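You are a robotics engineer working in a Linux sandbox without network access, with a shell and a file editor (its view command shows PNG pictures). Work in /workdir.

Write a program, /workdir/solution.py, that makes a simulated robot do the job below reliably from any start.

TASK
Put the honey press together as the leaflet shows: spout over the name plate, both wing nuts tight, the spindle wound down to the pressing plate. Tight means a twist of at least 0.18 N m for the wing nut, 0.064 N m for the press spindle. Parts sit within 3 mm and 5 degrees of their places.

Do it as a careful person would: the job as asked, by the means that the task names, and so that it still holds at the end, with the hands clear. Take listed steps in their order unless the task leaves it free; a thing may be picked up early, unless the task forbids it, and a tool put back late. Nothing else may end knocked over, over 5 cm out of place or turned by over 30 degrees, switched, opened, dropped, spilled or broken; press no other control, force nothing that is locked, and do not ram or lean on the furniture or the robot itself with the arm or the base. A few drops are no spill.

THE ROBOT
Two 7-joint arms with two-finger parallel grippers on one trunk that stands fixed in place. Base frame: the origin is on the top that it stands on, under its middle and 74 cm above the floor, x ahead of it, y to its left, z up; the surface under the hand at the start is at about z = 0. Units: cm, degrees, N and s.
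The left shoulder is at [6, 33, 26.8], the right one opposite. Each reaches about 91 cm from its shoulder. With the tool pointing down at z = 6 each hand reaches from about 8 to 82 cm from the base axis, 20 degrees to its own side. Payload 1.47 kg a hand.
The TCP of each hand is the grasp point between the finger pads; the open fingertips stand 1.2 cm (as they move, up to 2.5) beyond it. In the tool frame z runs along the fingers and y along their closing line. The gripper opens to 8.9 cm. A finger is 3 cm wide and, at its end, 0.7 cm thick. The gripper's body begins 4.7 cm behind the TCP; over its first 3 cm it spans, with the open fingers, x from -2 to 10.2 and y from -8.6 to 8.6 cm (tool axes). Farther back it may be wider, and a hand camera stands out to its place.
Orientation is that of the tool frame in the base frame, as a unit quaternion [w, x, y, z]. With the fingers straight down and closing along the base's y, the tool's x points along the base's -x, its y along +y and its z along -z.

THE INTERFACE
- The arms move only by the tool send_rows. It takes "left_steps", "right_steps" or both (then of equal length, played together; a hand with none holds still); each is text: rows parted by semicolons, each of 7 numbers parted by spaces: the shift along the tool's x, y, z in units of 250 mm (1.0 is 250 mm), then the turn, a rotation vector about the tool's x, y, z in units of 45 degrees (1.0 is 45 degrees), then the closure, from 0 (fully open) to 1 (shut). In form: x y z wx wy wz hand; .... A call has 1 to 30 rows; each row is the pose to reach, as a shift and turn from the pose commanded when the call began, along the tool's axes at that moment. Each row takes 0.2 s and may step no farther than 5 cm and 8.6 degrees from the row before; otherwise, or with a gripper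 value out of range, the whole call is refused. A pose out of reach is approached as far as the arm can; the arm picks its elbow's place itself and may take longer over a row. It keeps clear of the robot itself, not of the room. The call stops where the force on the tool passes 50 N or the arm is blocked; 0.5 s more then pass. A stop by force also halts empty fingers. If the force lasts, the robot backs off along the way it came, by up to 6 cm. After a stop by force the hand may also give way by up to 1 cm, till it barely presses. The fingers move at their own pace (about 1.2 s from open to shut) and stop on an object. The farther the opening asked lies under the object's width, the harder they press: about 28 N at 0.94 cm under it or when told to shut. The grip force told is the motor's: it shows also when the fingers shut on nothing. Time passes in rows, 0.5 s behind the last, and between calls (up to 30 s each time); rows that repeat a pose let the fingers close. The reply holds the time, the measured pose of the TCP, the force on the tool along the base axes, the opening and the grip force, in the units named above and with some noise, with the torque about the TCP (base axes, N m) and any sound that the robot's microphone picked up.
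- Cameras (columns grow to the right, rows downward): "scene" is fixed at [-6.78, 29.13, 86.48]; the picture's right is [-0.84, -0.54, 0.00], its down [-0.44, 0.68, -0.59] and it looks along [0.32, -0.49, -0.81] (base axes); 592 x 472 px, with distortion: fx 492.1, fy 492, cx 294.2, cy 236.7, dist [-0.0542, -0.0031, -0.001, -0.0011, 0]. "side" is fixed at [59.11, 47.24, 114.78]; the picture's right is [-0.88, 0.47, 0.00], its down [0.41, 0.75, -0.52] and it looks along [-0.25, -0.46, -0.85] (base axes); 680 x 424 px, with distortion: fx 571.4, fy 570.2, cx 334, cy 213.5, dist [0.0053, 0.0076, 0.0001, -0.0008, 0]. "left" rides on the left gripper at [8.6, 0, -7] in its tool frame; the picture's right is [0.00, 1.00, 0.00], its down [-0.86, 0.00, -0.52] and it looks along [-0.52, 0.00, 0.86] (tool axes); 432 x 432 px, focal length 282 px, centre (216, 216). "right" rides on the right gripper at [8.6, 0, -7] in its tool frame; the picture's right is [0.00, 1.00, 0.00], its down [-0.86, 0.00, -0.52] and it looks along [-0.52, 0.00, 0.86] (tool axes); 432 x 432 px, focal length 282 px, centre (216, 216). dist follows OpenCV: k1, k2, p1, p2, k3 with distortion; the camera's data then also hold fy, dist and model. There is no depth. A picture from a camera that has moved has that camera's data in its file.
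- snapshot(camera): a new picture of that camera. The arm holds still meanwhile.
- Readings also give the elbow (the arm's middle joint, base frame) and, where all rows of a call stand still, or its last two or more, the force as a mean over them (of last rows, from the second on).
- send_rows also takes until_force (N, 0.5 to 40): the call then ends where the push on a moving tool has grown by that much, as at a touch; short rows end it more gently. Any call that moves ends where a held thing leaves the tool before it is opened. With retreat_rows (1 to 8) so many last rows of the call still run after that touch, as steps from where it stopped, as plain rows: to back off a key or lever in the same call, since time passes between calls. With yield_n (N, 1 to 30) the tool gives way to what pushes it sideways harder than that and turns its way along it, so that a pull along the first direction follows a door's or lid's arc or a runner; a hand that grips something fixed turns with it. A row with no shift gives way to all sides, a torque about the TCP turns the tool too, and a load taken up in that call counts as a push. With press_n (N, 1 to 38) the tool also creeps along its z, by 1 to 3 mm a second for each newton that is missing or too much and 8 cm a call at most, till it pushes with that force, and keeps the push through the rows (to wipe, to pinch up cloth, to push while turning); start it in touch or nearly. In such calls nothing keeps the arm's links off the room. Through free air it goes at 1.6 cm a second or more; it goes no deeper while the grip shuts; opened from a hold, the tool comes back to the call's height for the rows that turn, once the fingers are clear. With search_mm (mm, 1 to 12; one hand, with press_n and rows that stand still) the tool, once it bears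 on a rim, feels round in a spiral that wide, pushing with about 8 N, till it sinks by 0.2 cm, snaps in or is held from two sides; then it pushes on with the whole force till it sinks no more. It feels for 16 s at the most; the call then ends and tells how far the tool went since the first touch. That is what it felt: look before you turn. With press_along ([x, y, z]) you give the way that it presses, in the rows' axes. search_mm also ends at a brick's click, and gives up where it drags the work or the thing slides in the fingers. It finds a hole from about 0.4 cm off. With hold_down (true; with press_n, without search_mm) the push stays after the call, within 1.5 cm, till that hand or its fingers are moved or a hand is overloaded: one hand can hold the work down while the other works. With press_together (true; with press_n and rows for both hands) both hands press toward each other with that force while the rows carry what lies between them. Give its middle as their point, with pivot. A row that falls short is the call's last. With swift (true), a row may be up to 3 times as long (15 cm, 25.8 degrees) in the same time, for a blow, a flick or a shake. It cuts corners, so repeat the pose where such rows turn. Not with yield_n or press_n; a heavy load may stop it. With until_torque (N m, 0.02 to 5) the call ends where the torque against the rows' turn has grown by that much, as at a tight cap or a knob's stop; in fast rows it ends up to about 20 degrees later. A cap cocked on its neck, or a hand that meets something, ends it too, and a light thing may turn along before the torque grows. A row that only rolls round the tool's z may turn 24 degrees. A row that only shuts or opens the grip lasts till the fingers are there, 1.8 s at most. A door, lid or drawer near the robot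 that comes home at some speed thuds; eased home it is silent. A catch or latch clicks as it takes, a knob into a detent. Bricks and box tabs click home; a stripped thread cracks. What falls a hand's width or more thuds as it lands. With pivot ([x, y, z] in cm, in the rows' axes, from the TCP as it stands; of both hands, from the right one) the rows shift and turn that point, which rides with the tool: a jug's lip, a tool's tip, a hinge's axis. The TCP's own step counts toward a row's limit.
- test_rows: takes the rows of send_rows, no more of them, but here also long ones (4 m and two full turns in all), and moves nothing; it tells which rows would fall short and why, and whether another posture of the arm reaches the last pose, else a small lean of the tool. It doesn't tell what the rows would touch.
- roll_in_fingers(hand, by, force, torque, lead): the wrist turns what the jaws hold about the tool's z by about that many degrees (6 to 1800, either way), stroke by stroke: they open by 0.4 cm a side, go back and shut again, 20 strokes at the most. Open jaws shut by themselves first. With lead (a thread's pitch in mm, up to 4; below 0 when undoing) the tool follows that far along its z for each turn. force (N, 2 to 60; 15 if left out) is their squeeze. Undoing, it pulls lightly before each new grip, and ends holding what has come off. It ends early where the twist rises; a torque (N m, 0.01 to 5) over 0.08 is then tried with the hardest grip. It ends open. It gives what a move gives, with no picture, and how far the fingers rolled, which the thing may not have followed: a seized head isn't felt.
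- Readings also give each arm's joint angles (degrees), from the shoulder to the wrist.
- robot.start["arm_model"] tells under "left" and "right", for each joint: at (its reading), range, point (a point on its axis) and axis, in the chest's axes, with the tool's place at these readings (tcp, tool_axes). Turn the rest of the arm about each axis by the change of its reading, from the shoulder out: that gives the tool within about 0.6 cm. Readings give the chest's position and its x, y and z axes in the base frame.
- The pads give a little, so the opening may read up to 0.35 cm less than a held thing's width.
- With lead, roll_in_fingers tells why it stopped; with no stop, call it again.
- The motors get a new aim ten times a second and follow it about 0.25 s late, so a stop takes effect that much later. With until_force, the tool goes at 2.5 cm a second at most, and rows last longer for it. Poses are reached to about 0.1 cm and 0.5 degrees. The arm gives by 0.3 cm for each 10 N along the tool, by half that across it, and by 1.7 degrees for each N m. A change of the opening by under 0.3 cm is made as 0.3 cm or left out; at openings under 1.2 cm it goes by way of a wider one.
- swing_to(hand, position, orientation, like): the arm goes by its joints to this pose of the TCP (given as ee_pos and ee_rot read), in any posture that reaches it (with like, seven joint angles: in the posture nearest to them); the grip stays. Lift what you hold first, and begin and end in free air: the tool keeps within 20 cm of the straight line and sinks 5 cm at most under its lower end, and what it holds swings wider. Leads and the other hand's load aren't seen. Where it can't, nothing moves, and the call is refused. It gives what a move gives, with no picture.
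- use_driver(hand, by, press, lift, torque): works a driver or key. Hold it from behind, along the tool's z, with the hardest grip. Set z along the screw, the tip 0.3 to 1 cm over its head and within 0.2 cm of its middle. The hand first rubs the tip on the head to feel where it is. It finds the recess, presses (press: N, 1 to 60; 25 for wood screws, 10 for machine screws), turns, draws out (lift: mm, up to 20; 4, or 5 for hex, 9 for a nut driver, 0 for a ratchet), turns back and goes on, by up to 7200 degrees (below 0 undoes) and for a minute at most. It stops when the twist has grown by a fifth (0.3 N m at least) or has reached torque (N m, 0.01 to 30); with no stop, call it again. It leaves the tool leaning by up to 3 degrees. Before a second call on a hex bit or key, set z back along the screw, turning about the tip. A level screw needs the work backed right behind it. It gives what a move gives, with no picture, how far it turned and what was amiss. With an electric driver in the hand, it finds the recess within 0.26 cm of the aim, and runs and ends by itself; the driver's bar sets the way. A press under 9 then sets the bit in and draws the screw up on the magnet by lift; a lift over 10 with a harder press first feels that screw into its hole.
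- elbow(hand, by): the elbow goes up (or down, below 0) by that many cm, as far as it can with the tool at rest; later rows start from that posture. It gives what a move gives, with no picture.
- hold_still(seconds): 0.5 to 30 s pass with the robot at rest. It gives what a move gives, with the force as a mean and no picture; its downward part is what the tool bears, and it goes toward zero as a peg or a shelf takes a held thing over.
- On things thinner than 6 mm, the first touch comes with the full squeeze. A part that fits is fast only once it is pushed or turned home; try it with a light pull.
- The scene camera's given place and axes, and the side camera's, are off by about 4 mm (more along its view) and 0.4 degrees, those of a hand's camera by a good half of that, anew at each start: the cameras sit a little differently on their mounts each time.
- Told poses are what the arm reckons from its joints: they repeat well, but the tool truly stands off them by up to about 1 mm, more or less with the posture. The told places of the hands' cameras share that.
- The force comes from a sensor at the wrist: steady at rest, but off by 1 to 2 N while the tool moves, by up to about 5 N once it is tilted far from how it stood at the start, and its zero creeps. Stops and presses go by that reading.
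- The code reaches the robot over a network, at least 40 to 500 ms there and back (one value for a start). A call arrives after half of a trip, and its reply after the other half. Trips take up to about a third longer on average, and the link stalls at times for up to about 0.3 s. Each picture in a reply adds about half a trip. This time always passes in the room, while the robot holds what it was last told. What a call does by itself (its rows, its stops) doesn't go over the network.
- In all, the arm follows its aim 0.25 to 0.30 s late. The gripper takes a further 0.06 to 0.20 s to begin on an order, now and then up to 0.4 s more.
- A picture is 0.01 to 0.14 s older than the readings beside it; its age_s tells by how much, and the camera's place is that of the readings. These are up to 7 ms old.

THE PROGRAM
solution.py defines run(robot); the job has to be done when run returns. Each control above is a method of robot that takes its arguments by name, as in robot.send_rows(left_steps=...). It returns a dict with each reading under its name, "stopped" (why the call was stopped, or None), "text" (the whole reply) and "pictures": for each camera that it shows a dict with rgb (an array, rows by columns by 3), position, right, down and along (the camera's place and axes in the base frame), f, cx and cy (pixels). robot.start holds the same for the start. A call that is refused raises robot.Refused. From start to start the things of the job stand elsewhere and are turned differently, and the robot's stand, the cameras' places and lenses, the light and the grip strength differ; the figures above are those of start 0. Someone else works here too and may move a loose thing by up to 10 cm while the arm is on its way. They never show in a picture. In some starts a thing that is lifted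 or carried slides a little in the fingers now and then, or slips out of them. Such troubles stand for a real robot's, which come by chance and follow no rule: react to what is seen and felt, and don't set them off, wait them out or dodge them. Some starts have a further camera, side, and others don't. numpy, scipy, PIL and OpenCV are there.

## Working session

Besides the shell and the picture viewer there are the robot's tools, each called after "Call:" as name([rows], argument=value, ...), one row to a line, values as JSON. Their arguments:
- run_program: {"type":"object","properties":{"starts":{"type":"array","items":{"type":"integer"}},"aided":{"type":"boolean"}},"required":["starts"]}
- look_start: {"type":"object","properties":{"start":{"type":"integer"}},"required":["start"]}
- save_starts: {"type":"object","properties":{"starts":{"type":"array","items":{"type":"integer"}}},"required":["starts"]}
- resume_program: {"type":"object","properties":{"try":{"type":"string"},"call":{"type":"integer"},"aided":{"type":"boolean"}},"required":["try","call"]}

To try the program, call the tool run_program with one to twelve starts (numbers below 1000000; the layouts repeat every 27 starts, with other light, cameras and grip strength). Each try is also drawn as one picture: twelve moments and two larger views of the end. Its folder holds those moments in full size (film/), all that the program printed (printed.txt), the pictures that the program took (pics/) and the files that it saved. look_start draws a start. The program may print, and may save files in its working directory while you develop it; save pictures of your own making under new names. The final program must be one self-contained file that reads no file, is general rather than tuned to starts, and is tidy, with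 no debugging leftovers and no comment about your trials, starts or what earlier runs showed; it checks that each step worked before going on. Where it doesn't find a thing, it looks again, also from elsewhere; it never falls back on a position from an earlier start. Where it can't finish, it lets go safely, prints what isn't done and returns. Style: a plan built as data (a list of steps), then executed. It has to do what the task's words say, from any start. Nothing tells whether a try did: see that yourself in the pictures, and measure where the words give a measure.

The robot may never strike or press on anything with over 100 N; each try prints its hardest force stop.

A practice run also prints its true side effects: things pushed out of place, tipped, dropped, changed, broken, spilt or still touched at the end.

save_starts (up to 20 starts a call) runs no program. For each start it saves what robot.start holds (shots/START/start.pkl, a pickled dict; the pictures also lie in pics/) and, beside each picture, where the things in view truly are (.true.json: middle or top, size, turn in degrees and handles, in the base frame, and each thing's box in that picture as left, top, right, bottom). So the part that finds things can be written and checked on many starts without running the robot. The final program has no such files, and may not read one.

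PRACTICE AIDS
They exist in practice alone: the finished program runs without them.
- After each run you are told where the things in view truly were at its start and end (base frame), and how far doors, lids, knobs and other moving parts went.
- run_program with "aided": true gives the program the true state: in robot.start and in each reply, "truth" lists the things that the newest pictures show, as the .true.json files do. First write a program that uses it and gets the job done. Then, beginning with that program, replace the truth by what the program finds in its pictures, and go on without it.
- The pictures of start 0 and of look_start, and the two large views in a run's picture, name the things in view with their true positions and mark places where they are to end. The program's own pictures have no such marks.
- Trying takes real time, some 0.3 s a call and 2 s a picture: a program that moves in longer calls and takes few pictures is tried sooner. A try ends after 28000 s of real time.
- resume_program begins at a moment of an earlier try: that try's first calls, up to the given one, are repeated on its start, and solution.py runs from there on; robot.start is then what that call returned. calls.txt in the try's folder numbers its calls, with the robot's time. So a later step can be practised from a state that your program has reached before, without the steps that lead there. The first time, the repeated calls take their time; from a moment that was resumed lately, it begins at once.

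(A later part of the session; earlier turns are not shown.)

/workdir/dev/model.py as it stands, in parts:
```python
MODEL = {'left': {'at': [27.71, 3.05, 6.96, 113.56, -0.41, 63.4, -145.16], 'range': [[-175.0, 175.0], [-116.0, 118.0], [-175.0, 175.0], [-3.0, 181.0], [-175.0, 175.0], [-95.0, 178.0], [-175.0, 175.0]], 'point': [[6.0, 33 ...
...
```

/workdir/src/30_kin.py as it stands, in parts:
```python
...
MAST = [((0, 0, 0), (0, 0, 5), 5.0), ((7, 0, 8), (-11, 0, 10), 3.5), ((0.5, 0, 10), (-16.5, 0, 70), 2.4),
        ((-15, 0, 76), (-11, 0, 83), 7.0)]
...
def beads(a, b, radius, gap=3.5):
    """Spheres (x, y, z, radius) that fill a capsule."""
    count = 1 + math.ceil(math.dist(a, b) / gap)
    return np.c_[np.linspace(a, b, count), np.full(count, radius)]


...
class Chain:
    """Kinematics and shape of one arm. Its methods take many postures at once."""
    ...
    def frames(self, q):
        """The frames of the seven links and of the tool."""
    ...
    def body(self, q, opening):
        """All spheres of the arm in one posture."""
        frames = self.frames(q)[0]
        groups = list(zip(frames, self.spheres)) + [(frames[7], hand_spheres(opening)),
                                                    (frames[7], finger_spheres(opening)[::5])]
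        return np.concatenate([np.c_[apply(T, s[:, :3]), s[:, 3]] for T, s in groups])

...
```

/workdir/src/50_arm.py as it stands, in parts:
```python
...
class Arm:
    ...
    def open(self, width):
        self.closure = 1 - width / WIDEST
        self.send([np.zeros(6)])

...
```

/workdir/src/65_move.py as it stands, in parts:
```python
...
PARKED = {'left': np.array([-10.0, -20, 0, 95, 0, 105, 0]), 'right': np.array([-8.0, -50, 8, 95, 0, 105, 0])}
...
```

```bash
cd /workdir && cat src/50_arm.py src/65_move.py
```

```text
# ---------------------------------------------------------------------------- driving the arms

class Arm:
    """One arm with its gripper and camera."""

    def __init__(self, robot, side, readings):
        self.robot, self.side, self.readings = robot, side, readings
        self.chain = Chain(robot.start['arm_model'][side], np.array(robot.start['chest position']))
        self.closure = 1 - self.reading('gripper_width') / WIDEST
        self.mount = np.zeros(6)            # how the camera truly sits, against what is told
        self.held, self.load = None, None   # the part in the fingers, and its pose in the tool's frame
        self.grip = None
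        self.aim = self.tool                # the pose last commanded, from which the rows count

    def reading(self, name):
        return np.array(self.readings[f'{self.side}_{name}'], float)

    @property
    def tool(self):
        w, x, y, z = self.reading('ee_rot')
        return pose(self.reading('ee_pos'), Rotation.from_quat([x, y, z, w]).as_matrix())

    @property
    def joints(self):
        return self.reading('joint angles')

    @property
    def opening(self):
        return float(self.reading('gripper_width'))

    def call(self, control, **arguments):
        try:
            reply = getattr(self.robot, control)(**arguments)
        except self.robot.Refused as refusal:
            raise Setback(f'{control} was refused: {refusal}') from None
        self.readings.update(reply)
        return reply

    def unhindered(self, reply):
        if reply['stopped']:
            raise Setback(f'the {self.side} arm was {reply["stopped"].split(";")[0]}')

    def send(self, rows, **options):
        """Sends rows, each a shift and a rotation vector along the tool's axes."""
        text = '; '.join(' '.join(f'{v:.5f}' for v in [*(row[:3] / 25), *(row[3:] / 45), np.clip(self.closure, 0, 1)])
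                         for row in rows)
        aim = self.aim @ nudge(rows[-1])
        reply = self.call('send_rows', **{f'{self.side}_steps': text}, **options)
        distance, angle = apart(aim, self.tool)
        as_told = distance < 0.2 and angle < 1 and not reply['stopped'] and 'press_n' not in options
        self.aim = aim @ nudge(0.3 * difference(aim, self.tool)) if as_told else self.tool
        return reply

    def glide(self, goal, step=3.0, **options):
        """Moves straight toward the goal; gives the last reply, which may tell of a stop."""
        while True:
            move = difference(self.aim, goal)
            count = max(1, math.ceil(max(np.linalg.norm(move[:3]) / step, np.linalg.norm(move[3:]) / 8)))
            rows = [move * k / count for k in range(1, min(count, 30) + 1)]
            aim = self.aim @ nudge(rows[-1])
            reply = self.send(rows, **options)
            if count <= 30 or reply['stopped'] or apart(self.tool, aim)[0] > 1 or apart(self.tool, aim)[1] > 3:
                return reply

    def move(self, goal, step=3.0, exact=False):
        """Moves straight to the goal, and with exact corrects what is left over."""
        for _ in range(3):
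            self.unhindered(self.glide(goal, step))
            distance, angle = apart(self.tool, goal)
            if distance < (0.07 if exact else 0.3) and angle < (0.3 if exact else 1.2):
                return
        if distance > 0.3 or angle > 1.2:
            raise Setback(f'the {self.side} arm fell short')

    def feel(self, goal, step=1.0, force=6):
        """Moves straight toward the goal until it touches something; gives the way that is left."""
        self.glide(goal, step, until_force=force)
        return apart(self.tool, goal)[0]

    def orbit(self, middle, angle, pitch, step=8, **options):
        """Turns the tool clockwise about the vertical through a point, sinking as on a thread."""
        tool, count = self.aim, math.ceil(angle / step)
        rows = []
        for part in np.arange(1, count + 1) / count * angle:
            goal = standing(*middle[:2], -pitch * part / 360, -part) @ shift(*-middle[:2]) @ tool
            rows.append(np.r_[difference(tool, goal)[:3], -part * tool[2, :3]])
        return self.send(rows, **options)

    def roll(self, angle):
        count = max(1, math.ceil(abs(angle) / 20))
        self.unhindered(self.send([np.r_[np.zeros(5), angle * k / count] for k in range(1, count + 1)]))

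    def swing(self, posture):
        """Goes by the joints to a posture, in short pieces; tells whether the arm took that posture."""
        start = self.joints
        path = self.chain.frames(np.linspace(start, posture, 21))[:, 7]
        chord = np.linspace(path[0, :3, 3], path[-1, :3, 3], 21)
        reply = None
        if np.linalg.norm(path[:, :3, 3] - chord, axis=1).max() < 14 and path[:, 2, 3].min() > chord[:, 2].min() - 3 \
                and np.all(np.abs(posture - start) < [90, 90, 90, 90, 150, 150, 150]):
            x, y, z, w = Rotation.from_matrix(path[-1, :3, :3]).as_quat()
            with contextlib.suppress(Setback):
                reply = self.call('swing_to', hand=self.side, position=path[-1, :3, 3].tolist(),
                                  orientation=[w, x, y, z], like=posture.tolist())
        if reply is None:
            return np.abs(posture - start).max() > 30 and self.swing((start + posture) / 2) and self.swing(posture)
        self.aim = self.tool
        self.unhindered(reply)
        return np.abs(self.joints - posture).max() < 12

    def open(self, width):
        self.closure = 1 - width / WIDEST
        self.send([np.zeros(6)])

    def rest(self, seconds=0.5):
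        self.call('hold_still', seconds=seconds)

    def picture(self):
        self.rest()
        return View(self.call('snapshot', camera=self.side)['pictures'][self.side], self)

# ---------------------------------------------------------------------------- moving about

PARKED = {'left': np.array([-10.0, -20, 0, 95, 0, 105, 0]), 'right': np.array([-8.0, -50, 8, 95, 0, 105, 0])}


class NoRoom(Setback):
    """The arm cannot get there and keep clear of the room."""


def kind_of(name):
    return name.split()[0]


def shape_of(name, T):
    return placed(SHAPES[kind_of(name)], T)


def lifted(T, spheres, height):
    """A pose raised, if need be, until the spheres that ride with it are above a height."""
    return shift(z=max(0, height - np.min(apply(T, spheres[:, :3])[:, 2] - spheres[:, 3]))) @ T


class Bench:
    """What is known of the room: the table's corner between two walls, the things and the clutter.

    Until it has been seen, the walls are taken to be as near as the arms allow, and the back of
    the table to be full of tall things.
    """

    def __init__(self):
        self.corner = np.array([64.0, -47.0])
        self.clutter = [box((45, 200), (-200, 200), (0, 28))]
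        self.poses = {}

    def things(self, without=()):
        return self.clutter + [solid for name, T in self.poses.items() if name not in without for solid in shape_of(name, T)]

    def travel_height(self):
        """The height above which the hand and its load clear the press."""
        return 3 + max([STUD_TOP + 1.2] + [solid.corners[:, 2].max() for name, T in self.poses.items()
                                           if name != 'leaflet' for solid in shape_of(name, T)])

    def solids(self, without=(), floor=0):
        x, y = self.corner
        return [box((-40, 200), (-200, 200), (-50, floor)), box((x, 300), (-300, 300), (0, 300)),
                box((-300, 300), (-300, y), (0, 300))] + self.things(without)

    def part_gap(self, name, poses, table=False):
        """How far a part stays from all else, in each of an array of poses."""
        spheres = bulk(kind_of(name))
        gaps = room_gap(carried(poses.reshape(-1, 4, 4), spheres), spheres[:, 3], self.solids([name])[not table:])
        return gaps.reshape(poses.shape[:-2])


class Mover:
    """Takes one arm at a time to where it is needed, while the other is parked.

    The hand travels high, and goes straight down to its work and straight up from it.
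    """

    def __init__(self, robot, bench):
        readings = dict(robot.start)
        self.bench = bench
        self.arms = [Arm(robot, side, readings) for side in ('right', 'left')]

    def other(self, arm):
        return self.arms[1 - self.arms.index(arm)]

    def rest_of_robot(self, arm, posture):
        other = self.other(arm)
        return np.concatenate([beads(*piece) for piece in MAST]
                              + [other.chain.column, other.chain.body(posture, WIDEST) + [0, 0, 0, 2.5]])

    def room(self, arm, openings, without=()):
        """The room for work. A part may turn a little in the fingers, and use up half of the hand's margin."""
        return Room(self.bench.solids([*without, arm.held]), self.rest_of_robot(arm, PARKED[self.other(arm).side]),
                    openings, HAND_MARGIN / (2 if arm.held else 1))

    def travel(self, arm, held, load, openings=None, parked=True):
        """The room for travel with a part at the pose load in the hand."""
        spheres = bulk(kind_of(held)) if held else np.zeros((0, 4))
        spheres[:, :3] = apply(load if held else np.eye(4), spheres[:, :3])
        other = self.other(arm)
        return Room(self.bench.solids([held], floor=10), self.rest_of_robot(arm, PARKED[other.side] if parked else other.joints),
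                    openings or (arm.opening,), TRAVEL_MARGIN, spheres)

    def rise(self, arm):
        up = lifted(arm.tool, self.travel(arm, arm.held, arm.load).hand, self.bench.travel_height())
        if apart(arm.tool, up)[0] > 0.5:
            arm.unhindered(arm.glide(up, step=2))

    def swing(self, arm, posture, room):
        for tilt in (20, 70, 70) if arm.held else (180, 180):
            way = arm.chain.way(arm.joints, posture, room, tilt)
            if way and all(arm.swing(q) for q in way):
                return
        raise NoRoom(f'there is no clear way for the {arm.side} arm')

    def park(self, arm):
        if np.abs(arm.joints - PARKED[arm.side]).max() > 12:
            self.rise(arm)
            self.swing(arm, PARKED[arm.side], self.travel(arm, arm.held, arm.load, parked=False))

    def plan(self, arm, routes, openings=None, without=(), carrying=None):
        """The routes that this arm can run, best first. Each gains two corners at the height for
        travel: one well clear of the walls, and one straight above its beginning.

        With carrying, a (part, load, posture), the plan is for a later moment.
        """
        if not routes:
            return []
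        if carrying is None:
            self.rise(arm)
        held, load, posture = carrying or (arm.held, arm.load, arm.joints)
        travel, height = self.travel(arm, held, load, openings), self.bench.travel_height()
        tops = np.array([lifted(route.corners[0], travel.hand, height) for route in routes])
        entries = np.array([shift(-x, y) @ tops for x in (0, 2) for y in (0, 2)])
        first = np.argmax([travel.hand_gap(tools) >= 0 for tools in entries], 0)
        routes = [Route([entries[first[k], k], tops[k], *route.corners], route.cost, route.choice)
                  for k, route in enumerate(routes)]
        routes = solve(arm.chain, posture, routes, self.room(arm, openings or (arm.opening,), without), travel)
        return [route for route in routes if not held or route.straight or route.posture[5] * posture[5] > 0]

    def start(self, arm, routes):
        """Brings the arm above the beginning of the first planned route that it can get to."""
        self.park(self.other(arm))
        tried, before = [], arm.joints
        for route in routes:
            if len(tried) < 6 and all(np.abs(route.posture - posture).max() > 25 for posture in tried):
                tried.append(route.posture)
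                with contextlib.suppress(NoRoom):
                    if route.straight and np.abs(arm.joints - before).max() < 3:
                        arm.move(route.corners[0])
                    else:
                        self.swing(arm, route.posture, self.travel(arm, arm.held, arm.load))
                    arm.move(route.corners[1])
                    return route
        raise NoRoom(f'the {arm.side} arm has no room')

    def go(self, arm, routes, openings=None, without=()):
        return self.start(arm, self.plan(arm, routes, openings, without))

    def look(self, arm, point, distances, tilts, azimuths, spots=None, without=()):
        """Takes a picture of a point. The choices are dicts of value: cost; spots should be in sight."""
        routes = []
        for (distance, a), (tilt, b), (azimuth, c) in itertools.product(distances.items(), tilts.items(), azimuths.items()):
            tool = viewpoint(point, azimuth, tilt, distance)
            hidden = 0 if spots is None else np.mean(concealed((tool @ CAMERA)[:3, 3], spots, self.bench.things(without)))
            routes.append(Route([tool], a + b + c + 8 * hidden))
        arm.move(self.go(arm, routes).corners[-1], step=2)
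        return arm.picture()


def viewpoint(point, azimuth, tilt, distance):
    """The tool pose that shows a point a little above the picture's middle, clear of the fingers."""
    sight = np.array([-math.sin(math.radians(24)), 0, math.cos(math.radians(24))])
    return shift(*point) @ turn('z', azimuth + 180) @ DOWN @ turn('y', tilt) @ shift(*-(CAMERA[:3, 3] + distance * sight))


def around(azimuth):
    """Azimuths to choose from, with their costs."""
    return {azimuth + aside: abs(aside) / 25 for aside in (0, 30, -30, 60, -60)}
```

```bash
cd /workdir && cat tools/pics.py && cat dev/model.py | cut -c1-300 | head -30 && cat tools/build.sh && ls tools dev
```

```text
"""Views from the pics/ folder of a run of the final build."""
import json, glob, os, types
from PIL import Image
exec(''.join(open(f).read() for f in sorted(glob.glob('/workdir/src/*.py'))))
np.set_printoptions(precision=2, suppress=True, linewidth=170)
def load_view(f, opening=8.88):
    d = json.load(open(f[:-4] + '.json')); d['rgb'] = np.array(Image.open(f).convert('RGB'))
    arm = types.SimpleNamespace(mount=np.zeros(6), opening=opening, held=None)
    return View(d, arm)
def run_pics(run, cam='right'): return sorted(glob.glob(f'/workdir/runs/{run}/pics/*_{cam}.png'), key=lambda f: int(os.path.basename(f).split('_')[0]))

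MODEL = {'left': {'at': [27.71, 3.05, 6.96, 113.56, -0.41, 63.4, -145.16], 'range': [[-175.0, 175.0], [-116.0, 118.0], [-175.0, 175.0], [-3.0, 181.0], [-175.0, 175.0], [-95.0, 178.0], [-175.0, 175.0]], 'point': [[6.0, 33.0, 0.0], [6.0, 33.0, 0.0], [7.38, 32.27, 29.26], [11.69, 29.29, 28.98], [39.71,

def patch(robot):
    print('START KEYS', [k for k in robot.start if not k.startswith(('left','right'))])
    robot.start.setdefault('arm_model', MODEL); robot.start.setdefault('chest position', [0, 0, 26.8])
    if 'right_ee_pos' not in robot.start: robot.start.update({k: v for k, v in robot.hold_still(seconds=0.5).items() if k != 'pictures'})
#!/bin/bash
cd /workdir; cat src/*.py "$@" > solution.py; python3 -c "import ast;ast.parse(open('solution.py').read())" && wc -l solution.py
dev:
aid.py
aided.py
base0.py
ex1.py
ex10.py
ex11.py
ex2.py
ex3.py
ex4.py
ex5.py
ex6.py
ex7.py
ex8.py
ex9.py
kin0.py
model.py
resume.py
trace.py
x_swing.py

tools:
build.sh
dims.py
dims2.py
dims3.py
dry.sh
dv.py
ed.py
fake.py
lay.py
lg.sh
mont.py
offs.py
pics.py
pk.py
resume.py
show.py
slips.py
state.py
summ.py
takes.py
unused.py
```

```bash
cd /workdir && cat src/80_job.py
```

```text
# ---------------------------------------------------------------------------- the work

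@dataclass
class Thread:
    pitch: float
    end: float          # the height of the part when it is wound down
    twist: float        # N m to which it is tightened
    period: float       # the turn after which it offers the same grip
    grip: Grip


@dataclass
class Seat:
    """A part's place in the frame's axes; for a threaded part, the place where the thread takes."""
    at: np.ndarray
    yaws: tuple         # the turns that it may have there
    entry: float        # how far above its place it first meets the press
    below: str = None   # the part that it fits into, if that is not the frame
    play: float = 0.0   # how far it may be set off that part's middle, toward the frame's
    thread: Thread = None

    def place(self, poses, yaw):
        """The place in the base frame, given the poses of the frame and of what is on it."""
        T = poses['frame'] @ self.at
        off = (apply(poses[self.below], np.array([0, 0, self.entry])) - T[:3, 3])[:2] if self.below else np.zeros(2)
        off *= max(0, 1 - self.play / (np.linalg.norm(off) + 1e-6))
        return standing(*T[:2, 3] + off, T[2, 3], heading(T) + yaw)

    def holds(self, T, slack=1.0):
        """Whether a part at the pose T, in the frame's axes, sits in this place or on its thread."""
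        if self.thread:
            head = apply(T, np.array([0, 0, self.thread.grip.at[2, 3] - 1.5]))
            return math.dist(head[:2], self.at[:2, 3]) < 0.9 and self.thread.end - 0.5 < T[2, 3] < self.at[2, 3] + 0.4 and lean(T) < 12
        x, y, z = (T[:3, 3] - self.at[:3, 3]) / slack
        turned = 0 if self.yaws == ANY else min(abs(wrap(heading(T) - yaw)) for yaw in self.yaws)
        return math.hypot(x, y) < 0.27 and -0.4 < z < 0.25 and lean(T) < 3.5 * slack and turned < 3 * slack


ANY = tuple(range(0, 360, 30))
NUT = Thread(0.125, SHOULDER + BAR_TOP, 0.26, 180, Grip(pinch((0, 0, 1.9), 90, 0, 0.45, 0.33), 0.33, 5.4))
SCREW = Thread(0.6, BASE_TOP + PAN_FLOOR + COMB_TOP + PLATE_TOP, 0.14, 60, Grip(pinch((0, 0, 8.4), 30, 0, 1.0, 4.7), 4.7, 6.6))
SEATS = {
    'pan': Seat(shift(z=BASE_TOP), (180,), 0.5),
    'basket': Seat(shift(z=BASE_TOP + PAN_FLOOR), ANY, 0.7, 'pan', 0.11),
    'plate': Seat(shift(z=BASE_TOP + PAN_FLOOR + COMB_TOP), ANY, 2.8, 'basket', 0.08),
    'bar': Seat(shift(z=SHOULDER), (90, -90), 2.5),
    'nut 1': Seat(shift(0, -POST, STUD_TOP - 0.2), ANY, 0.2, thread=NUT),
    'nut 2': Seat(shift(0, POST, STUD_TOP - 0.2), ANY, 0.2, thread=NUT),
    'spindle': Seat(shift(z=SHOULDER + BUSH_TOP - 0.6), ANY, 0.6, 'bar', thread=SCREW),
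}
HOVER = 0.5         # the gap at which a part is lined up
FIRST_TURN = 45     # a threaded part is turned by so much before it is let go
EASY, AWKWARD, HOPELESS = 5, 16, 60     # what the errands cost that bring a part to its seat
SNUG = 0.06         # N m from which on a thread is turned in small steps


@dataclass
class Errand:
    """An arm's routes to a grip on a part. With stages, the part passes these poses to another
    place on the table; without, it goes to its seat."""
    arm: Arm
    grip: Grip
    routes: list
    cost: float
    stages: tuple = ()
    sequel: float = 0.0     # what the errands will cost that have to follow it

    @property
    def total(self):
        return self.cost + self.sequel


class Job:
    """The steps of the work. Each raises a Setback unless it sees or feels that it has worked."""

    def __init__(self, robot):
        self.bench = Bench()
        self.mover = Mover(robot, self.bench)
        self.scout, self.poses = Scout(self.mover), self.bench.poses
        self.missed = []    # the errands that have failed since the last one that worked
        self.upset = False  # whether a step has failed since the table was last looked over

    def prepare(self):
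        for arm in self.mover.arms:
            arm.move(shift(z=max(0, 38 - arm.tool[2, 3])) @ arm.tool)
        self.scout.survey()
        self.scout.name_plate()

    # ---- choosing what to do with a part

    def ways_on(self, name, load):
        """The routes that bring a held part down to its seat."""
        seat = SEATS[name]
        place = seat.place(self.poses, 0)
        stages = [(seat.entry + HOVER, 0), (0, 0)] + [(0, -FIRST_TURN), (11, -FIRST_TURN)] * bool(seat.thread)
        return [Route([place @ standing(0, 0, z, yaw + more) @ inverse(load) for z, more in stages], 0, yaw) for yaw in seat.yaws]

    def picks(self, arm, name, grips, goals):
        """The arm's routes to those of the grips that leave the hand room at one of the goals; best first."""
        def misses(grip):
            return sum(errand.arm is arm and apart(errand.grip.at, grip.at)[1] < 15 for errand in self.missed)

        T, found = self.scout.pose_of(name), []
        grips = [replace(grip, cost=grip.cost + 3 * misses(grip)) for grip in grips if misses(grip) < 2]
        rise = lifted(T, bulk(kind_of(name)), self.bench.travel_height()) @ inverse(T)
        for opening in sorted({grip.opening for grip in grips}):
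            group = sorted((grip for grip in grips if grip.opening == opening), key=lambda grip: grip.cost)
            openings = opening, min(grip.width for grip in group)
            gaps = self.mover.room(arm, [opening]).route_gap(
                [[shift(z=4) @ grip.entry(T), grip.entry(T), T @ grip.at] for grip in group], 1)
            room, routes, taken = self.mover.room(arm, openings, [name]), [], set()
            for k in np.argsort([grip.cost for grip in group] + crowding(gaps)):
                grip = group[k]
                if gaps[k] >= 0 and grip.at[:3, :3].tobytes() not in taken:
                    gap = room.hand_gap(np.array(goals) @ grip.at).max()
                    if gap >= 0:
                        taken.add(grip.at[:3, :3].tobytes())
                        routes.append(Route([rise @ grip.entry(T), grip.entry(T), T @ grip.at, rise @ T @ grip.at],
                                            grip.cost + crowding(gap), grip))
            found += self.mover.plan(arm, routes, openings, [name])
        return sorted(found, key=lambda route: route.cost)

    def errand(self, name, grips, goals, complete):
        """The best errand with one of the grips, if any. complete(arm, grip, picks) plans on from one grip's picks."""
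        for arm in self.mover.arms if goals else ():
            picks, found = self.picks(arm, name, grips, goals), []
            for grip in list(dict.fromkeys(pick.choice for pick in picks))[:8]:
                own = [pick for pick in picks if pick.choice is grip]
                if all(own[0].cost + 1.5 < errand.cost for errand in found):
                    found += filter(None, [complete(arm, grip, own)])
            if found:
                return min(found, key=lambda errand: errand.cost)
        return None

    def errand_to_seat(self, name, grips):
        def complete(arm, grip, picks):
            load = inverse(grip.at)
            puts = self.mover.plan(arm, self.ways_on(name, load), (grip.opening, grip.width), [name], (name, load, picks[0].posture))
            return puts and Errand(arm, grip, picks, picks[0].cost + puts[0].cost)

        return self.errand(name, grips, [SEATS[name].place(self.poses, yaw) for yaw in SEATS[name].yaws], complete)

    def errand_to_spot(self, name, grips, spots):
        """The part is lifted no higher than it needs to be, and carried in a straight line."""
        T, carries = self.poses[name], []
        for lift in (2.5, 6, 12, 20):
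            ways = [(shift(z=lift) @ T, shift(z=lift + max(0, T[2, 3] - goal[2, 3])) @ goal, goal) for goal, _ in spots]
            gaps = self.bench.part_gap(name, sampled([way[:2] for way in ways], 2, 30), table=True).min(1)
            carries += [(way, cost + lift / 3) for way, (_, cost), gap in zip(ways, spots, gaps) if gap > 0.5]

        def complete(arm, grip, picks):
            room = self.mover.room(arm, (grip.opening, grip.width), [name])
            gaps = room.hand_gap(np.array([way for way, _ in carries]).reshape(-1, 4, 4) @ grip.at).reshape(-1, 3).min(1)
            costs = [cost + grip.cost for _, cost in carries] + crowding(gaps)
            away = grip.at @ shift(z=-grip.back)
            routes = [Route([*picks[0].corners[2:5], *(np.array(way) @ grip.at), way[-1] @ away, shift(z=16) @ way[-1] @ away],
                            cost + grip.cost, way) for way, cost in (carries[k] for k in np.argsort(costs) if gaps[k] >= 0)]
            routes = self.mover.plan(arm, routes[:60] + routes[60::len(routes) // 100 + 1], (grip.opening, grip.width), [name])
            return routes and Errand(arm, grip, [route for route in routes if route.choice is routes[0].choice],
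                                     routes[0].cost, routes[0].choice, EASY)

        return self.errand(name, grips, [goal for goal, _ in spots] if carries else [], complete)

    def free_spots(self, name, attitudes):
        """Poses on the table for a part, with costs: better if they are near, in the open and of an earlier attitude."""
        T, steps = self.poses[name], np.arange(-42, 43, 3)
        here = apply(T, bulk(kind_of(name))[:, :3]).mean(0)
        places = np.array([(here[0] + x, here[1] + y, 1.0) for x in steps for y in steps if 15 < here[0] + x < 53 and here[1] + y < 26])
        room = np.min([solid.distance(places) for solid in self.bench.solids([name])[1:] + self.scout.robot], 0)
        costs = np.linalg.norm(places - here, axis=1) / 6 + np.maximum(10 - room, 0) * 0.6 \
            + np.maximum(self.bench.corner[1] + 18 - places[:, 1], 0) / 5
        best, spots = [], []
        for k in np.argsort(costs):
            if len(best) < 9 and all(math.dist(places[k], places[j]) > 4 + len(best) / 2 for j in best):
                best.append(k)
        for rank, attitude in enumerate(attitudes):
            attitude = turn('z', heading(T) - heading(attitude)) @ pose(axes=attitude[:3, :3])
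            corners = np.concatenate([solid.corners for solid in shape_of(name, attitude)])
            attitude = shift(*-corners.mean(0)[:2], -corners[:, 2].min()) @ attitude
            spots += [(standing(*places[k, :2], 0, yaw) @ attitude, costs[k] + 0.3 * rank + abs(yaw) / 90)
                      for k in best for yaw in range(-120, 121, 30)]
        gaps = self.bench.part_gap(name, np.array([goal for goal, _ in spots]))
        return [spot for spot, gap in zip(spots, gaps) if gap > 1]

    def awkwardness(self, name, T):
        """A quick guess at the cost of taking a part again that is left lying at T, with the press built up."""
        grips = righting_grips(kind_of(name), T) if lean(T) > 55 else []
        if not grips:
            return 0
        room = self.mover.room(self.mover.arms[0], [grips[0].opening], [name])
        room.solids.append(box((-6, 6), (-10, 10), (0, 18), at=self.poses['frame']))
        gaps = room.route_gap([[shift(z=16) @ T @ grip.at, T @ grip.at] for grip in grips], 4)
        return min([10] + [grip.cost + crowding(gap) for grip, gap in zip(grips, gaps) if gap >= 0])

    @contextlib.contextmanager
    def built_up(self, name, T):
        """Supposes for a while that a part is at T and that the parts before it are on the press."""
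        now = dict(self.poses)
        for part in itertools.takewhile(lambda part: part != name, SEATS):
            self.poses[part] = SEATS[part].place(self.poses, SEATS[part].yaws[0])
        self.poses[name] = T
        try:
            yield
        finally:
            self.poses.update(now)

    def errand_onward(self, name):
        """An errand that brings a part to its seat or, if it must stand for that, sets it upright."""
        kind, T = kind_of(name), self.poses[name]
        if lean(T) < 25:
            return self.errand_to_seat(name, upright_grips(kind))
        if kind == 'spindle':
            return self.errand_to_seat(name, righting_grips(kind, T))
        return self.errand_to_spot(name, righting_grips(kind, T), self.free_spots(name, nearly_upright(kind, T)))

    def cost_from(self, name, T):
        """What it will cost to bring a part from the pose T to the built-up press."""
        if lean(T) > 25 and not righting_grips(kind_of(name), T):
            return AWKWARD - 1
        with self.built_up(name, T):
            errand = self.errand_onward(name)
        return errand.total if errand else HOPELESS

    def errand_aside(self, name):
        """An errand that brings a part out into the open, to where it is easy to go on with it."""
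        kind, T, found = kind_of(name), self.poses[name], []
        for grips, attitudes in shifts(kind, T):
            spots = [(goal, cost + max(self.awkwardness(name, rest) for rest in resting(kind, goal)))
                     for goal, cost in self.free_spots(name, attitudes) if apart(T, goal)[0] > 4 or apart(T, goal)[1] > 25]
            for _ in range(5):
                errand = self.errand_to_spot(name, grips, spots)
                if not errand:
                    break
                tried = errand.stages[-1]
                found.append(replace(errand, sequel=max(self.cost_from(name, rest) for rest in resting(kind, tried))))
                if found[-1].sequel < AWKWARD:
                    break
                spots = [(goal, cost + found[-1].sequel / 6 * (apart(tried, goal)[0] < 8) * (1 + 2 * (apart(tried, goal)[1] < 50)))
                         for goal, cost in spots]
            if any(errand.sequel < HOPELESS for errand in found):
                break
        return min(found, key=lambda errand: errand.total, default=None)

    def next_errand(self, name):
        return self.errand_onward(name) or self.errand_aside(name)

    # ---- taking and putting down

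    def above(self, name, grip):
        """The tool pose with the fingertips just over a part, on the way to a grip."""
        T = self.poses[name]
        top = max(solid.corners[:, 2].max() for solid in shape_of(name, T))
        tips = apply(grip.entry(T), finger_spheres(grip.opening)[:, :3])[:, 2].min()
        return shift(z=top + 1.5 - tips) @ grip.entry(T)

    def lower(self, arm, goal):
        if arm.feel(goal) > 0.3:
            raise Setback(f'something is in the way of the {arm.side} hand')

    def clasp(self, arm, name, grip):
        arm.open(0)
        arm.rest()
        if not grip.holds(arm.opening):
            raise Setback(f'the fingers did not close on the {kind_of(name)}')

    def take(self, name, errand):
        arm, grip, routes = errand.arm, errand.grip, errand.routes
        if arm not in self.scout.calibrated:
            self.scout.calibrate(arm)
            routes = [replace(route, straight=False) for route in routes]
        arm.open(grip.opening)
        self.mover.start(arm, routes)
        for _ in range(2):
            self.scout.refit(name, [arm.picture()], (0.3, 0.3, 0.06, 0.3, 0.3, 3))
            self.lower(arm, self.above(name, grip))
        arm.move(self.above(name, grip), exact=True)
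        self.lower(arm, grip.entry(self.poses[name]))
        if grip.beside:
            self.lower(arm, self.poses[name] @ grip.at)
        self.clasp(arm, name, grip)
        arm.held, arm.load, arm.grip = name, inverse(grip.at), grip

    def let_go(self, arm):
        self.poses[arm.held], arm.held = arm.tool @ arm.load, None
        arm.open(arm.grip.opening)
        if arm.grip.back:
            arm.move(arm.aim @ shift(z=-arm.grip.back), step=1)
        self.mover.rise(arm)

    def set_down(self, arm, goal):
        """Lowers the held part to its pose on the table, by feel, and lets it go."""
        goal = goal @ inverse(arm.load)
        if arm.feel(shift(z=1) @ goal) < 0.3:
            arm.feel(shift(z=-0.5) @ goal, 0.1, 3)
        self.let_go(arm)

    def run_errand(self, name, errand):
        self.missed.append(errand)
        self.take(name, errand)
        if errand.stages:
            for stage in errand.stages[:-1]:
                errand.arm.move(stage @ errand.grip.at, step=2)
            self.set_down(errand.arm, errand.stages[-1])
        else:
            self.put_on(errand.arm)
        self.missed.clear()

    def clear_way(self, name):
        """Moves a small part aside now if the built-up press would leave it harder to take."""
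        for _ in range(3):
            self.scout.inspect(name)
            with self.built_up(name, self.poses[name]):
                later = self.next_errand(name)
            now = (not later or later.total > AWKWARD) and self.errand_aside(name)
            if not now or later and later.total + 6 * later.grip.rough < max(0.8 * now.total, now.sequel + 4):
                return
            self.run_errand(name, now)

    # ---- putting parts on the press

    def line_up(self, arm, yaw):
        """Brings the held part just over its place, going by pictures that show them both."""
        seat = SEATS[arm.held]
        for _ in range(5):
            view = arm.picture()
            self.scout.in_hand(arm, view)
            place = seat.place(self.scout.see_press([view], 0.12, seat.below), yaw)
            hover = shift(z=seat.entry + HOVER) @ place
            distance, angle = apart(hover, arm.tool @ arm.load)
            if distance > 2:
                self.lower(arm, shift(z=1) @ hover @ inverse(arm.load))
            arm.move(hover @ inverse(arm.load), step=0.5, exact=True)
            if distance < 0.25 and angle < 1.5:
                break
        return place

    def press(self, arm, force, unloaded):
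        """The options for a call that presses straight down; unloaded is the reading in free air."""
        return {'press_n': float(np.clip(force + unloaded[2], 1, 15)), 'press_along': (-arm.tool[2, :3]).tolist()}

    def insert(self, arm, place, search):
        """Lowers the lined-up part; tells whether it went home, or for a thread, whether it holds."""
        seat, hover, unloaded = SEATS[arm.held], arm.tool, arm.reading('force')

        def height():
            return (arm.tool @ arm.load)[2, 3] - place[2, 3]

        def sink():
            arm.feel(shift(z=-0.4 - height()) @ arm.tool, 0.07 if seat.thread else 0.14, 4)

        sink()
        if search and (seat.thread or height() > 0.25):
            arm.send([np.zeros(6)] * 2, search_mm=4, **self.press(arm, 6, unloaded))
            sink()
        if seat.thread:
            arm.orbit((arm.tool @ arm.load)[:3, 3], FIRST_TURN, 0, 5, **self.press(arm, 5, unloaded))
            arm.rest()
            home = height() < 0.3 and arm.feel(shift(z=0.8) @ arm.tool, 0.07, 4) > 0.35
        else:
            home = height() < 0.25
        if not home:
            arm.feel(shift(z=hover[2, 3] - arm.tool[2, 3]) @ arm.tool, 0.2, 8)
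            arm.move(hover)
        return home

    def put_on(self, arm):
        name = arm.held
        self.mover.rise(arm)
        self.scout.in_hand(arm, arm.picture())
        yaw = self.mover.go(arm, self.ways_on(name, arm.load), (arm.opening, arm.grip.opening)).choice
        self.scout.offered[name] = SEATS[name].place(self.poses, yaw)
        if not any(self.insert(arm, self.line_up(arm, yaw), search) for search in (False, True, True)):
            raise Setback(f'the {kind_of(name)} does not go into its place')
        self.let_go(arm)
        self.scout.offered[name] = self.poses[name]

    def sits(self, name):
        """Looks at a part from two sides, and tells whether it sits in its place."""
        seat = SEATS[name]
        self.scout.mounted.discard(name)
        views = self.scout.inspect(name)
        if apart(self.poses['frame'] @ seat.at, self.poses[name])[0] > 4:
            self.scout.offered.pop(name, None)
            return False
        self.scout.offered[name] = self.poses[name]
        frame = self.scout.see_press(views, 0.3)['frame']
        self.scout.move_press(frame)
        T = inverse(frame) @ self.poses[name]
        if seat.holds(T):
            level = standing(*seat.at[:2, 3], T[2, 3], heading(T)) if seat.thread else levelled(T, seat.at[2, 3])
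            self.poses[name] = self.poses['frame'] @ level
            self.scout.mounted.add(name)
            del self.scout.offered[name]
        return seat.holds(T)

    def mount(self, name):
        """Brings a part to its place, or starts it on its thread; by way of the table if need be."""
        for tries in itertools.count():
            if self.sits(name):
                return
            errand = tries < 5 and self.next_errand(name)
            if not errand:
                raise Setback(f'there is no way to get the {kind_of(name)} to its place')
            self.run_errand(name, errand)

    # ---- threads

    def reach_round(self, name):
        """Brings a hand over a threaded part and finds its axis from both ends of a stroke.

        Gives the arm and the part's heading at which a stroke ends.
        """
        thread, T = SEATS[name].thread, self.poses[name]
        grip, (x, y, z) = thread.grip, T[:3, 3]
        routes = [Route([standing(x, y, height, yaw - turned) @ grip.at
                         for height, turned in ((z, 0), (z, 95), (thread.end, 190))], 0, yaw - 185) for yaw in ANY]
        arm = self.mover.arms[0]
        arm.open(grip.opening)
        route = self.mover.go(arm, routes, (grip.opening, grip.width), [name])
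        self.lower(arm, shift(z=2.5) @ route.corners[2])
        views = [arm.picture()]
        arm.roll(180)
        views.append(arm.picture())
        T = self.scout.refit(name, views, (0.2, 0.2, 0.1, 0.3, 0.3, 10))
        ahead = 185 - (route.choice + 185 - heading(T)) % thread.period
        self.poses[name] = standing(*T[:3, 3], route.choice + ahead)
        arm.roll(5 - ahead)
        arm.move(shift(z=2) @ self.poses[name] @ grip.at, exact=True)
        self.lower(arm, self.poses[name] @ grip.at)
        return arm, route.choice

    def screw_down(self, name):
        """Turns a started part stroke by stroke, and in small steps where its twist has begun to rise."""
        thread, (arm, last) = SEATS[name].thread, self.reach_round(name)
        grip, small_steps = thread.grip, 2

        def ahead():
            return wrap(heading(self.poses[name]) - last - 90) + 90

        def screw(angle, **options):
            before, T = heading(arm.tool), self.poses[name]
            reply = arm.orbit(T[:3, 3], angle, thread.pitch, **options)
            turned = wrap(before - heading(arm.tool) - 90) + 90
            self.poses[name] = self.scout.offered[name] = shift(z=-thread.pitch * turned / 360) @ T @ turn('z', -turned)
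            return reply

        while self.poses[name][2, 3] > thread.end - 0.35:
            arm.move(self.poses[name] @ grip.at, exact=True)
            arm.rest()
            free = arm.reading('ft_torque')[2]
            self.clasp(arm, name, grip)
            for _ in range(70):
                if ahead() <= 3:
                    break
                if small_steps:
                    screw(3)
                    arm.rest()
                    twist = arm.reading('ft_torque')[2] - free
                    if twist >= thread.twist:
                        arm.open(grip.opening)
                        return self.mover.rise(arm)
                    small_steps -= twist < SNUG
                elif screw(ahead(), until_torque=SNUG)['stopped']:
                    small_steps = 8
            arm.open(grip.opening)
            arm.roll(-180)
            self.poses[name] = self.poses[name] @ turn('z', 180)
        raise Setback(f'the {kind_of(name)} does not get tight')

    def wind(self, name):
        """Winds a started part down until it is tight, and looks whether it is all the way down."""
        if name not in self.scout.mounted:
            self.mount(name)
        self.scout.mounted.discard(name)
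        self.scout.offered[name] = self.poses[name]
        self.screw_down(name)
        if not self.sits(name) or self.poses[name][2, 3] > SEATS[name].thread.end + 0.25:
            raise Setback(f'the {kind_of(name)} is not wound down')

    def review(self):
        """Looks whether all parts are still in their places."""
        _, views = self.scout.close_views('plate', 32)
        frame = self.scout.see_press(views, 0.3)['frame']
        for name, seat in SEATS.items():
            fit = fit_pose(views, SHAPES[kind_of(name)], self.poses[name], (0.1, 0.1, 0.1, 0.3, 0.3, 2), (8, 4, 2),
                           self.scout.hiders(views, [name]))
            if fit.count > FEW and (fit.support < FIRM or not seat.holds(inverse(frame) @ fit.pose, 1.6)):
                raise Setback(f'the {kind_of(name)} has left its place')

    # ---- setbacks

    def put_back(self, arm):
        """Sets the held part down where it came from, or on a free spot, or else straight below."""
        name, T = arm.held, self.poses[arm.held]
        back = [(T, -3 if name == 'spindle' and lean(T) < 25 else 5)] if T[2, 3] < 1.5 else []
        routes = [Route([goal @ inverse(arm.load)], cost, goal) for goal, cost in back + self.free_spots(name, [T])]
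        self.scout.offered.pop(name, None)
        try:
            goal = self.mover.go(arm, routes, (arm.opening, arm.grip.opening)).choice
        except NoRoom:
            T = arm.tool @ arm.load
            goal = shift(z=-min(solid.corners[:, 2].min() for solid in shape_of(name, T))) @ T
        self.set_down(arm, goal)

    def clear_hands(self):
        """Puts down what is held, opens the fingers and lifts the hands."""
        for arm in self.mover.arms:
            arm.rest(1.5)
            if arm.opening < 0.15:
                arm.held = None
            if arm.held:
                self.put_back(arm)
            if arm.reading('grasp_force') > 5:
                arm.open(np.clip(arm.opening + 1, 2.6, WIDEST))
            self.mover.rise(arm)

    def recover(self):
        self.clear_hands()
        if 'frame' in self.poses:
            self.scout.survey()
        self.upset = False
```

```bash
cd /workdir && cat > tmp/sw.py <<'EOF'
exec(open('/workdir/tools/pics.py').read()); exec(open('/workdir/dev/model.py').read())
import re
R = Chain(MODEL['right'], np.array([0,0,26.8])); L = Chain(MODEL['left'], np.array([0,0,26.8]))
mast = np.concatenate([beads(*p) for p in MAST]); left = L.body(PARKED['left'], 8.88)
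print('left tool', L.frames(PARKED['left'])[0,7,:3,3], 'right tool', R.frames(PARKED['right'])[0,7,:3,3], 'elbow', R.frames(PARKED['right'])[0,3,:3,3])
def gaps(q):
    b = R.body(q, 8.88)
    out=[]
    for o in (mast, left):
        d = np.linalg.norm(b[:,None,:3]-o[None,:,:3],axis=2)-b[:,None,3]-o[None,:,3]
        i,j = np.unravel_index(d.argmin(), d.shape); out.append((d.min(), b[i,:3], o[j,:3]))
    return out
for l in open('/workdir/runs/030_start25/log.txt'):
    m = re.findall(r'\[([^\]]+)\]', l)
    if len(m) < 3 or 'home' in l or 'other' in l: continue
    a, like, got = [np.array(x.split(), float) for x in m[:3]]
    g = gaps(like); path = [min(gaps(a+t*(like-a))[k][0] for t in np.linspace(0,1,11)) for k in (0,1)]; gg = gaps(got)
    print(l.split()[0], 'dq %5.1f'%np.abs(got-like).max(), 'like: mast %.1f left %.1f'%(g[0][0], g[1][0]), 'path %.1f %.1f'%tuple(path), 'got: mast %.1f left %.1f'%(gg[0][0], gg[1][0]), g[0][1], g[1][1], 'elbow', R.frames(like)[0,3,:3,3], R.frames(got)[0,3,:3,3])
EOF
python3 tmp/sw.py
```

```text
left tool [39.08 38.83 47.8 ] right tool [ 24.92 -30.21  61.49] elbow [-12.82 -29.62  49.62]
same dq  30.4 like: mast 17.0 left 39.0 path 17.0 31.5 got: mast 19.4 left 41.1 [ -1.99 -23.8   34.51] [ -1.99 -23.8   34.51] elbow [-12.82 -29.62  49.62] [-10.8  -39.54  50.49]
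same dq  30.5 like: mast 17.0 left 39.0 path 17.0 31.5 got: mast 19.4 left 41.1 [ -1.99 -23.8   34.51] [ -1.99 -23.8   34.51] elbow [-12.82 -29.62  49.62] [-10.98 -39.65  50.33]
same dq  30.6 like: mast 17.0 left 39.0 path 17.0 31.5 got: mast 19.4 left 41.2 [ -1.99 -23.8   34.51] [ -1.99 -23.8   34.51] elbow [-12.82 -29.62  49.62] [-10.89 -39.64  50.39]
part0.25 dq   1.6 like: mast 19.5 left 37.4 path 19.3 31.5 got: mast 19.5 left 37.4 [  5.46 -25.02  26.8 ] [43.07 -8.61 59.16] elbow [  1.55 -31.33  56.19] [  1.7  -31.52  56.22]
part0.50 dq   0.4 like: mast 18.9 left 39.9 path 18.9 31.5 got: mast 18.8 left 39.9 [  0.27 -25.    37.35] [  0.27 -25.    37.35] elbow [ -3.58 -31.43  54.94] [ -3.67 -31.41  54.91]
part0.75 dq   0.2 like: mast 18.0 left 39.5 path 18.0 31.4 got: mast 18.0 left 39.6 [ -1.01 -24.49  36.1 ] [ -1.01 -24.49  36.1 ] elbow [ -8.43 -30.83  52.74] [ -8.44 -30.88  52.74]
part0.90 dq   0.4 like: mast 17.4 left 39.2 path 17.4 31.3 got: mast 17.4 left 39.3 [ -1.64 -24.09  35.18] [ -1.64 -24.09  35.18] elbow [-11.15 -30.17  50.97] [-11.17 -30.29  50.97]
exaggerated dq  55.3 like: mast 15.9 left 37.1 path 15.9 31.6 got: mast 19.7 left 41.8 [  0.66 -22.04  34.51] [  0.66 -22.04  34.51] elbow [-11.25 -24.69  49.59] [ -9.04 -42.23  50.77]
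less dq  22.2 like: mast 18.0 left 40.3 path 18.0 31.5 got: mast 19.4 left 41.1 [ -3.19 -25.    34.51] [  1.4  -25.    30.66] elbow [-13.1  -32.36  49.63] [-10.76 -39.42  50.55]
near dq  28.4 like: mast 17.0 left 39.2 path 17.0 31.5 got: mast 19.4 left 41.1 [ -2.22 -23.9   34.38] [ -2.22 -23.9   34.38] elbow [-13.17 -29.5   49.3 ] [-10.83 -38.72  50.68]
near dq 147.2 like: mast 17.6 left 40.1 path 17.6 31.5 got: mast 17.9 left 36.3 [ -3.4  -24.62  33.82] [ -3.4  -24.62  33.82] elbow [-14.68 -32.13  48.2 ] [ 19.15 -24.07  51.96]
near dq 114.9 like: mast 16.0 left 37.9 path 16.0 31.4 got: mast 23.6 left 47.7 [ -1.26 -22.68  33.79] [ -1.26 -22.68  33.79] elbow [-13.91 -27.03  48.11] [  8.65 -50.66  50.62]
near dq   0.6 like: mast 18.1 left 40.2 path 18.1 31.6 got: mast 18.2 left 40.3 [ -2.54 -25.01  35.24] [ -0.41 -25.01  33.13] elbow [-11.19 -32.15  51.09] [-11.19 -32.34  51.09]
near dq   0.2 like: mast 17.5 left 39.4 path 17.5 31.4 got: mast 17.5 left 39.4 [ -1.81 -24.23  35.17] [ -1.81 -24.23  35.17] elbow [-11.26 -31.29  50.99] [-11.35 -31.28  50.93]
near dq  23.5 like: mast 16.8 left 38.6 path 16.8 31.6 got: mast 19.3 left 40.7 [ -1.23 -23.45  34.83] [ -1.23 -23.45  34.83] elbow [-11.84 -28.94  50.28] [-11.38 -36.85  50.65]
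near dq   0.2 like: mast 17.2 left 39.1 path 17.2 31.5 got: mast 17.3 left 39.1 [ -1.47 -23.92  35.15] [ -1.47 -23.92  35.15] elbow [-11.17 -29.4   50.85] [-11.18 -29.45  50.85]
near dq  26.8 like: mast 13.8 left 39.9 path 13.8 31.4 got: mast 15.3 left 41.3 [  5.32 -17.83  76.68] [ -2.81 -24.62  34.56] elbow [-13.06 -30.4   49.51] [ -9.64 -38.56  51.51]
from dq  30.6 like: mast 17.0 left 39.0 path 17.0 36.3 got: mast 19.4 left 41.2 [ -1.99 -23.8   34.51] [ -1.99 -23.8   34.51] elbow [-12.82 -29.62  49.62] [-10.74 -39.57  50.52]
from dq  54.2 like: mast 17.0 left 39.0 path 17.0 25.2 got: mast 20.6 left 43.2 [ -1.99 -23.8   34.51] [ -1.99 -23.8   34.51] elbow [-12.82 -29.62  49.62] [ -6.18 -45.65  50.84]
from dq  30.3 like: mast 17.0 left 39.0 path 17.0 36.1 got: mast 19.4 left 41.1 [ -1.99 -23.8   34.51] [ -1.99 -23.8   34.51] elbow [-12.82 -29.62  49.62] [-10.74 -39.46  50.55]
from dq   0.5 like: mast 17.0 left 39.0 path 17.0 36.6 got: mast 17.0 left 39.1 [ -1.99 -23.8   34.51] [ -1.99 -23.8   34.51] elbow [-12.82 -29.62  49.62] [-12.84 -29.79  49.62]
from dq  30.3 like: mast 17.0 left 39.0 path 17.0 25.4 got: mast 19.4 left 41.1 [ -1.99 -23.8   34.51] [ -1.99 -23.8   34.51] elbow [-12.82 -29.62  49.62] [-10.78 -39.48  50.52]
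from dq  30.8 like: mast 17.0 left 39.0 path 17.0 22.1 got: mast 19.4 left 41.2 [ -1.99 -23.8   34.51] [ -1.99 -23.8   34.51] elbow [-12.82 -29.62  49.62] [-10.64 -39.6   50.58]
from dq  30.5 like: mast 17.0 left 39.0 path 17.0 39.0 got: mast 19.4 left 41.1 [ -1.99 -23.8   34.51] [ -1.99 -23.8   34.51] elbow [-12.82 -29.62  49.62] [-10.76 -39.53  50.52]
from dq  27.9 like: mast 17.0 left 39.0 path 17.0 14.9 got: mast 19.3 left 41.0 [ -1.99 -23.8   34.51] [ -1.99 -23.8   34.51] elbow [-12.82 -29.62  49.62] [-11.2  -38.8   50.39]
```

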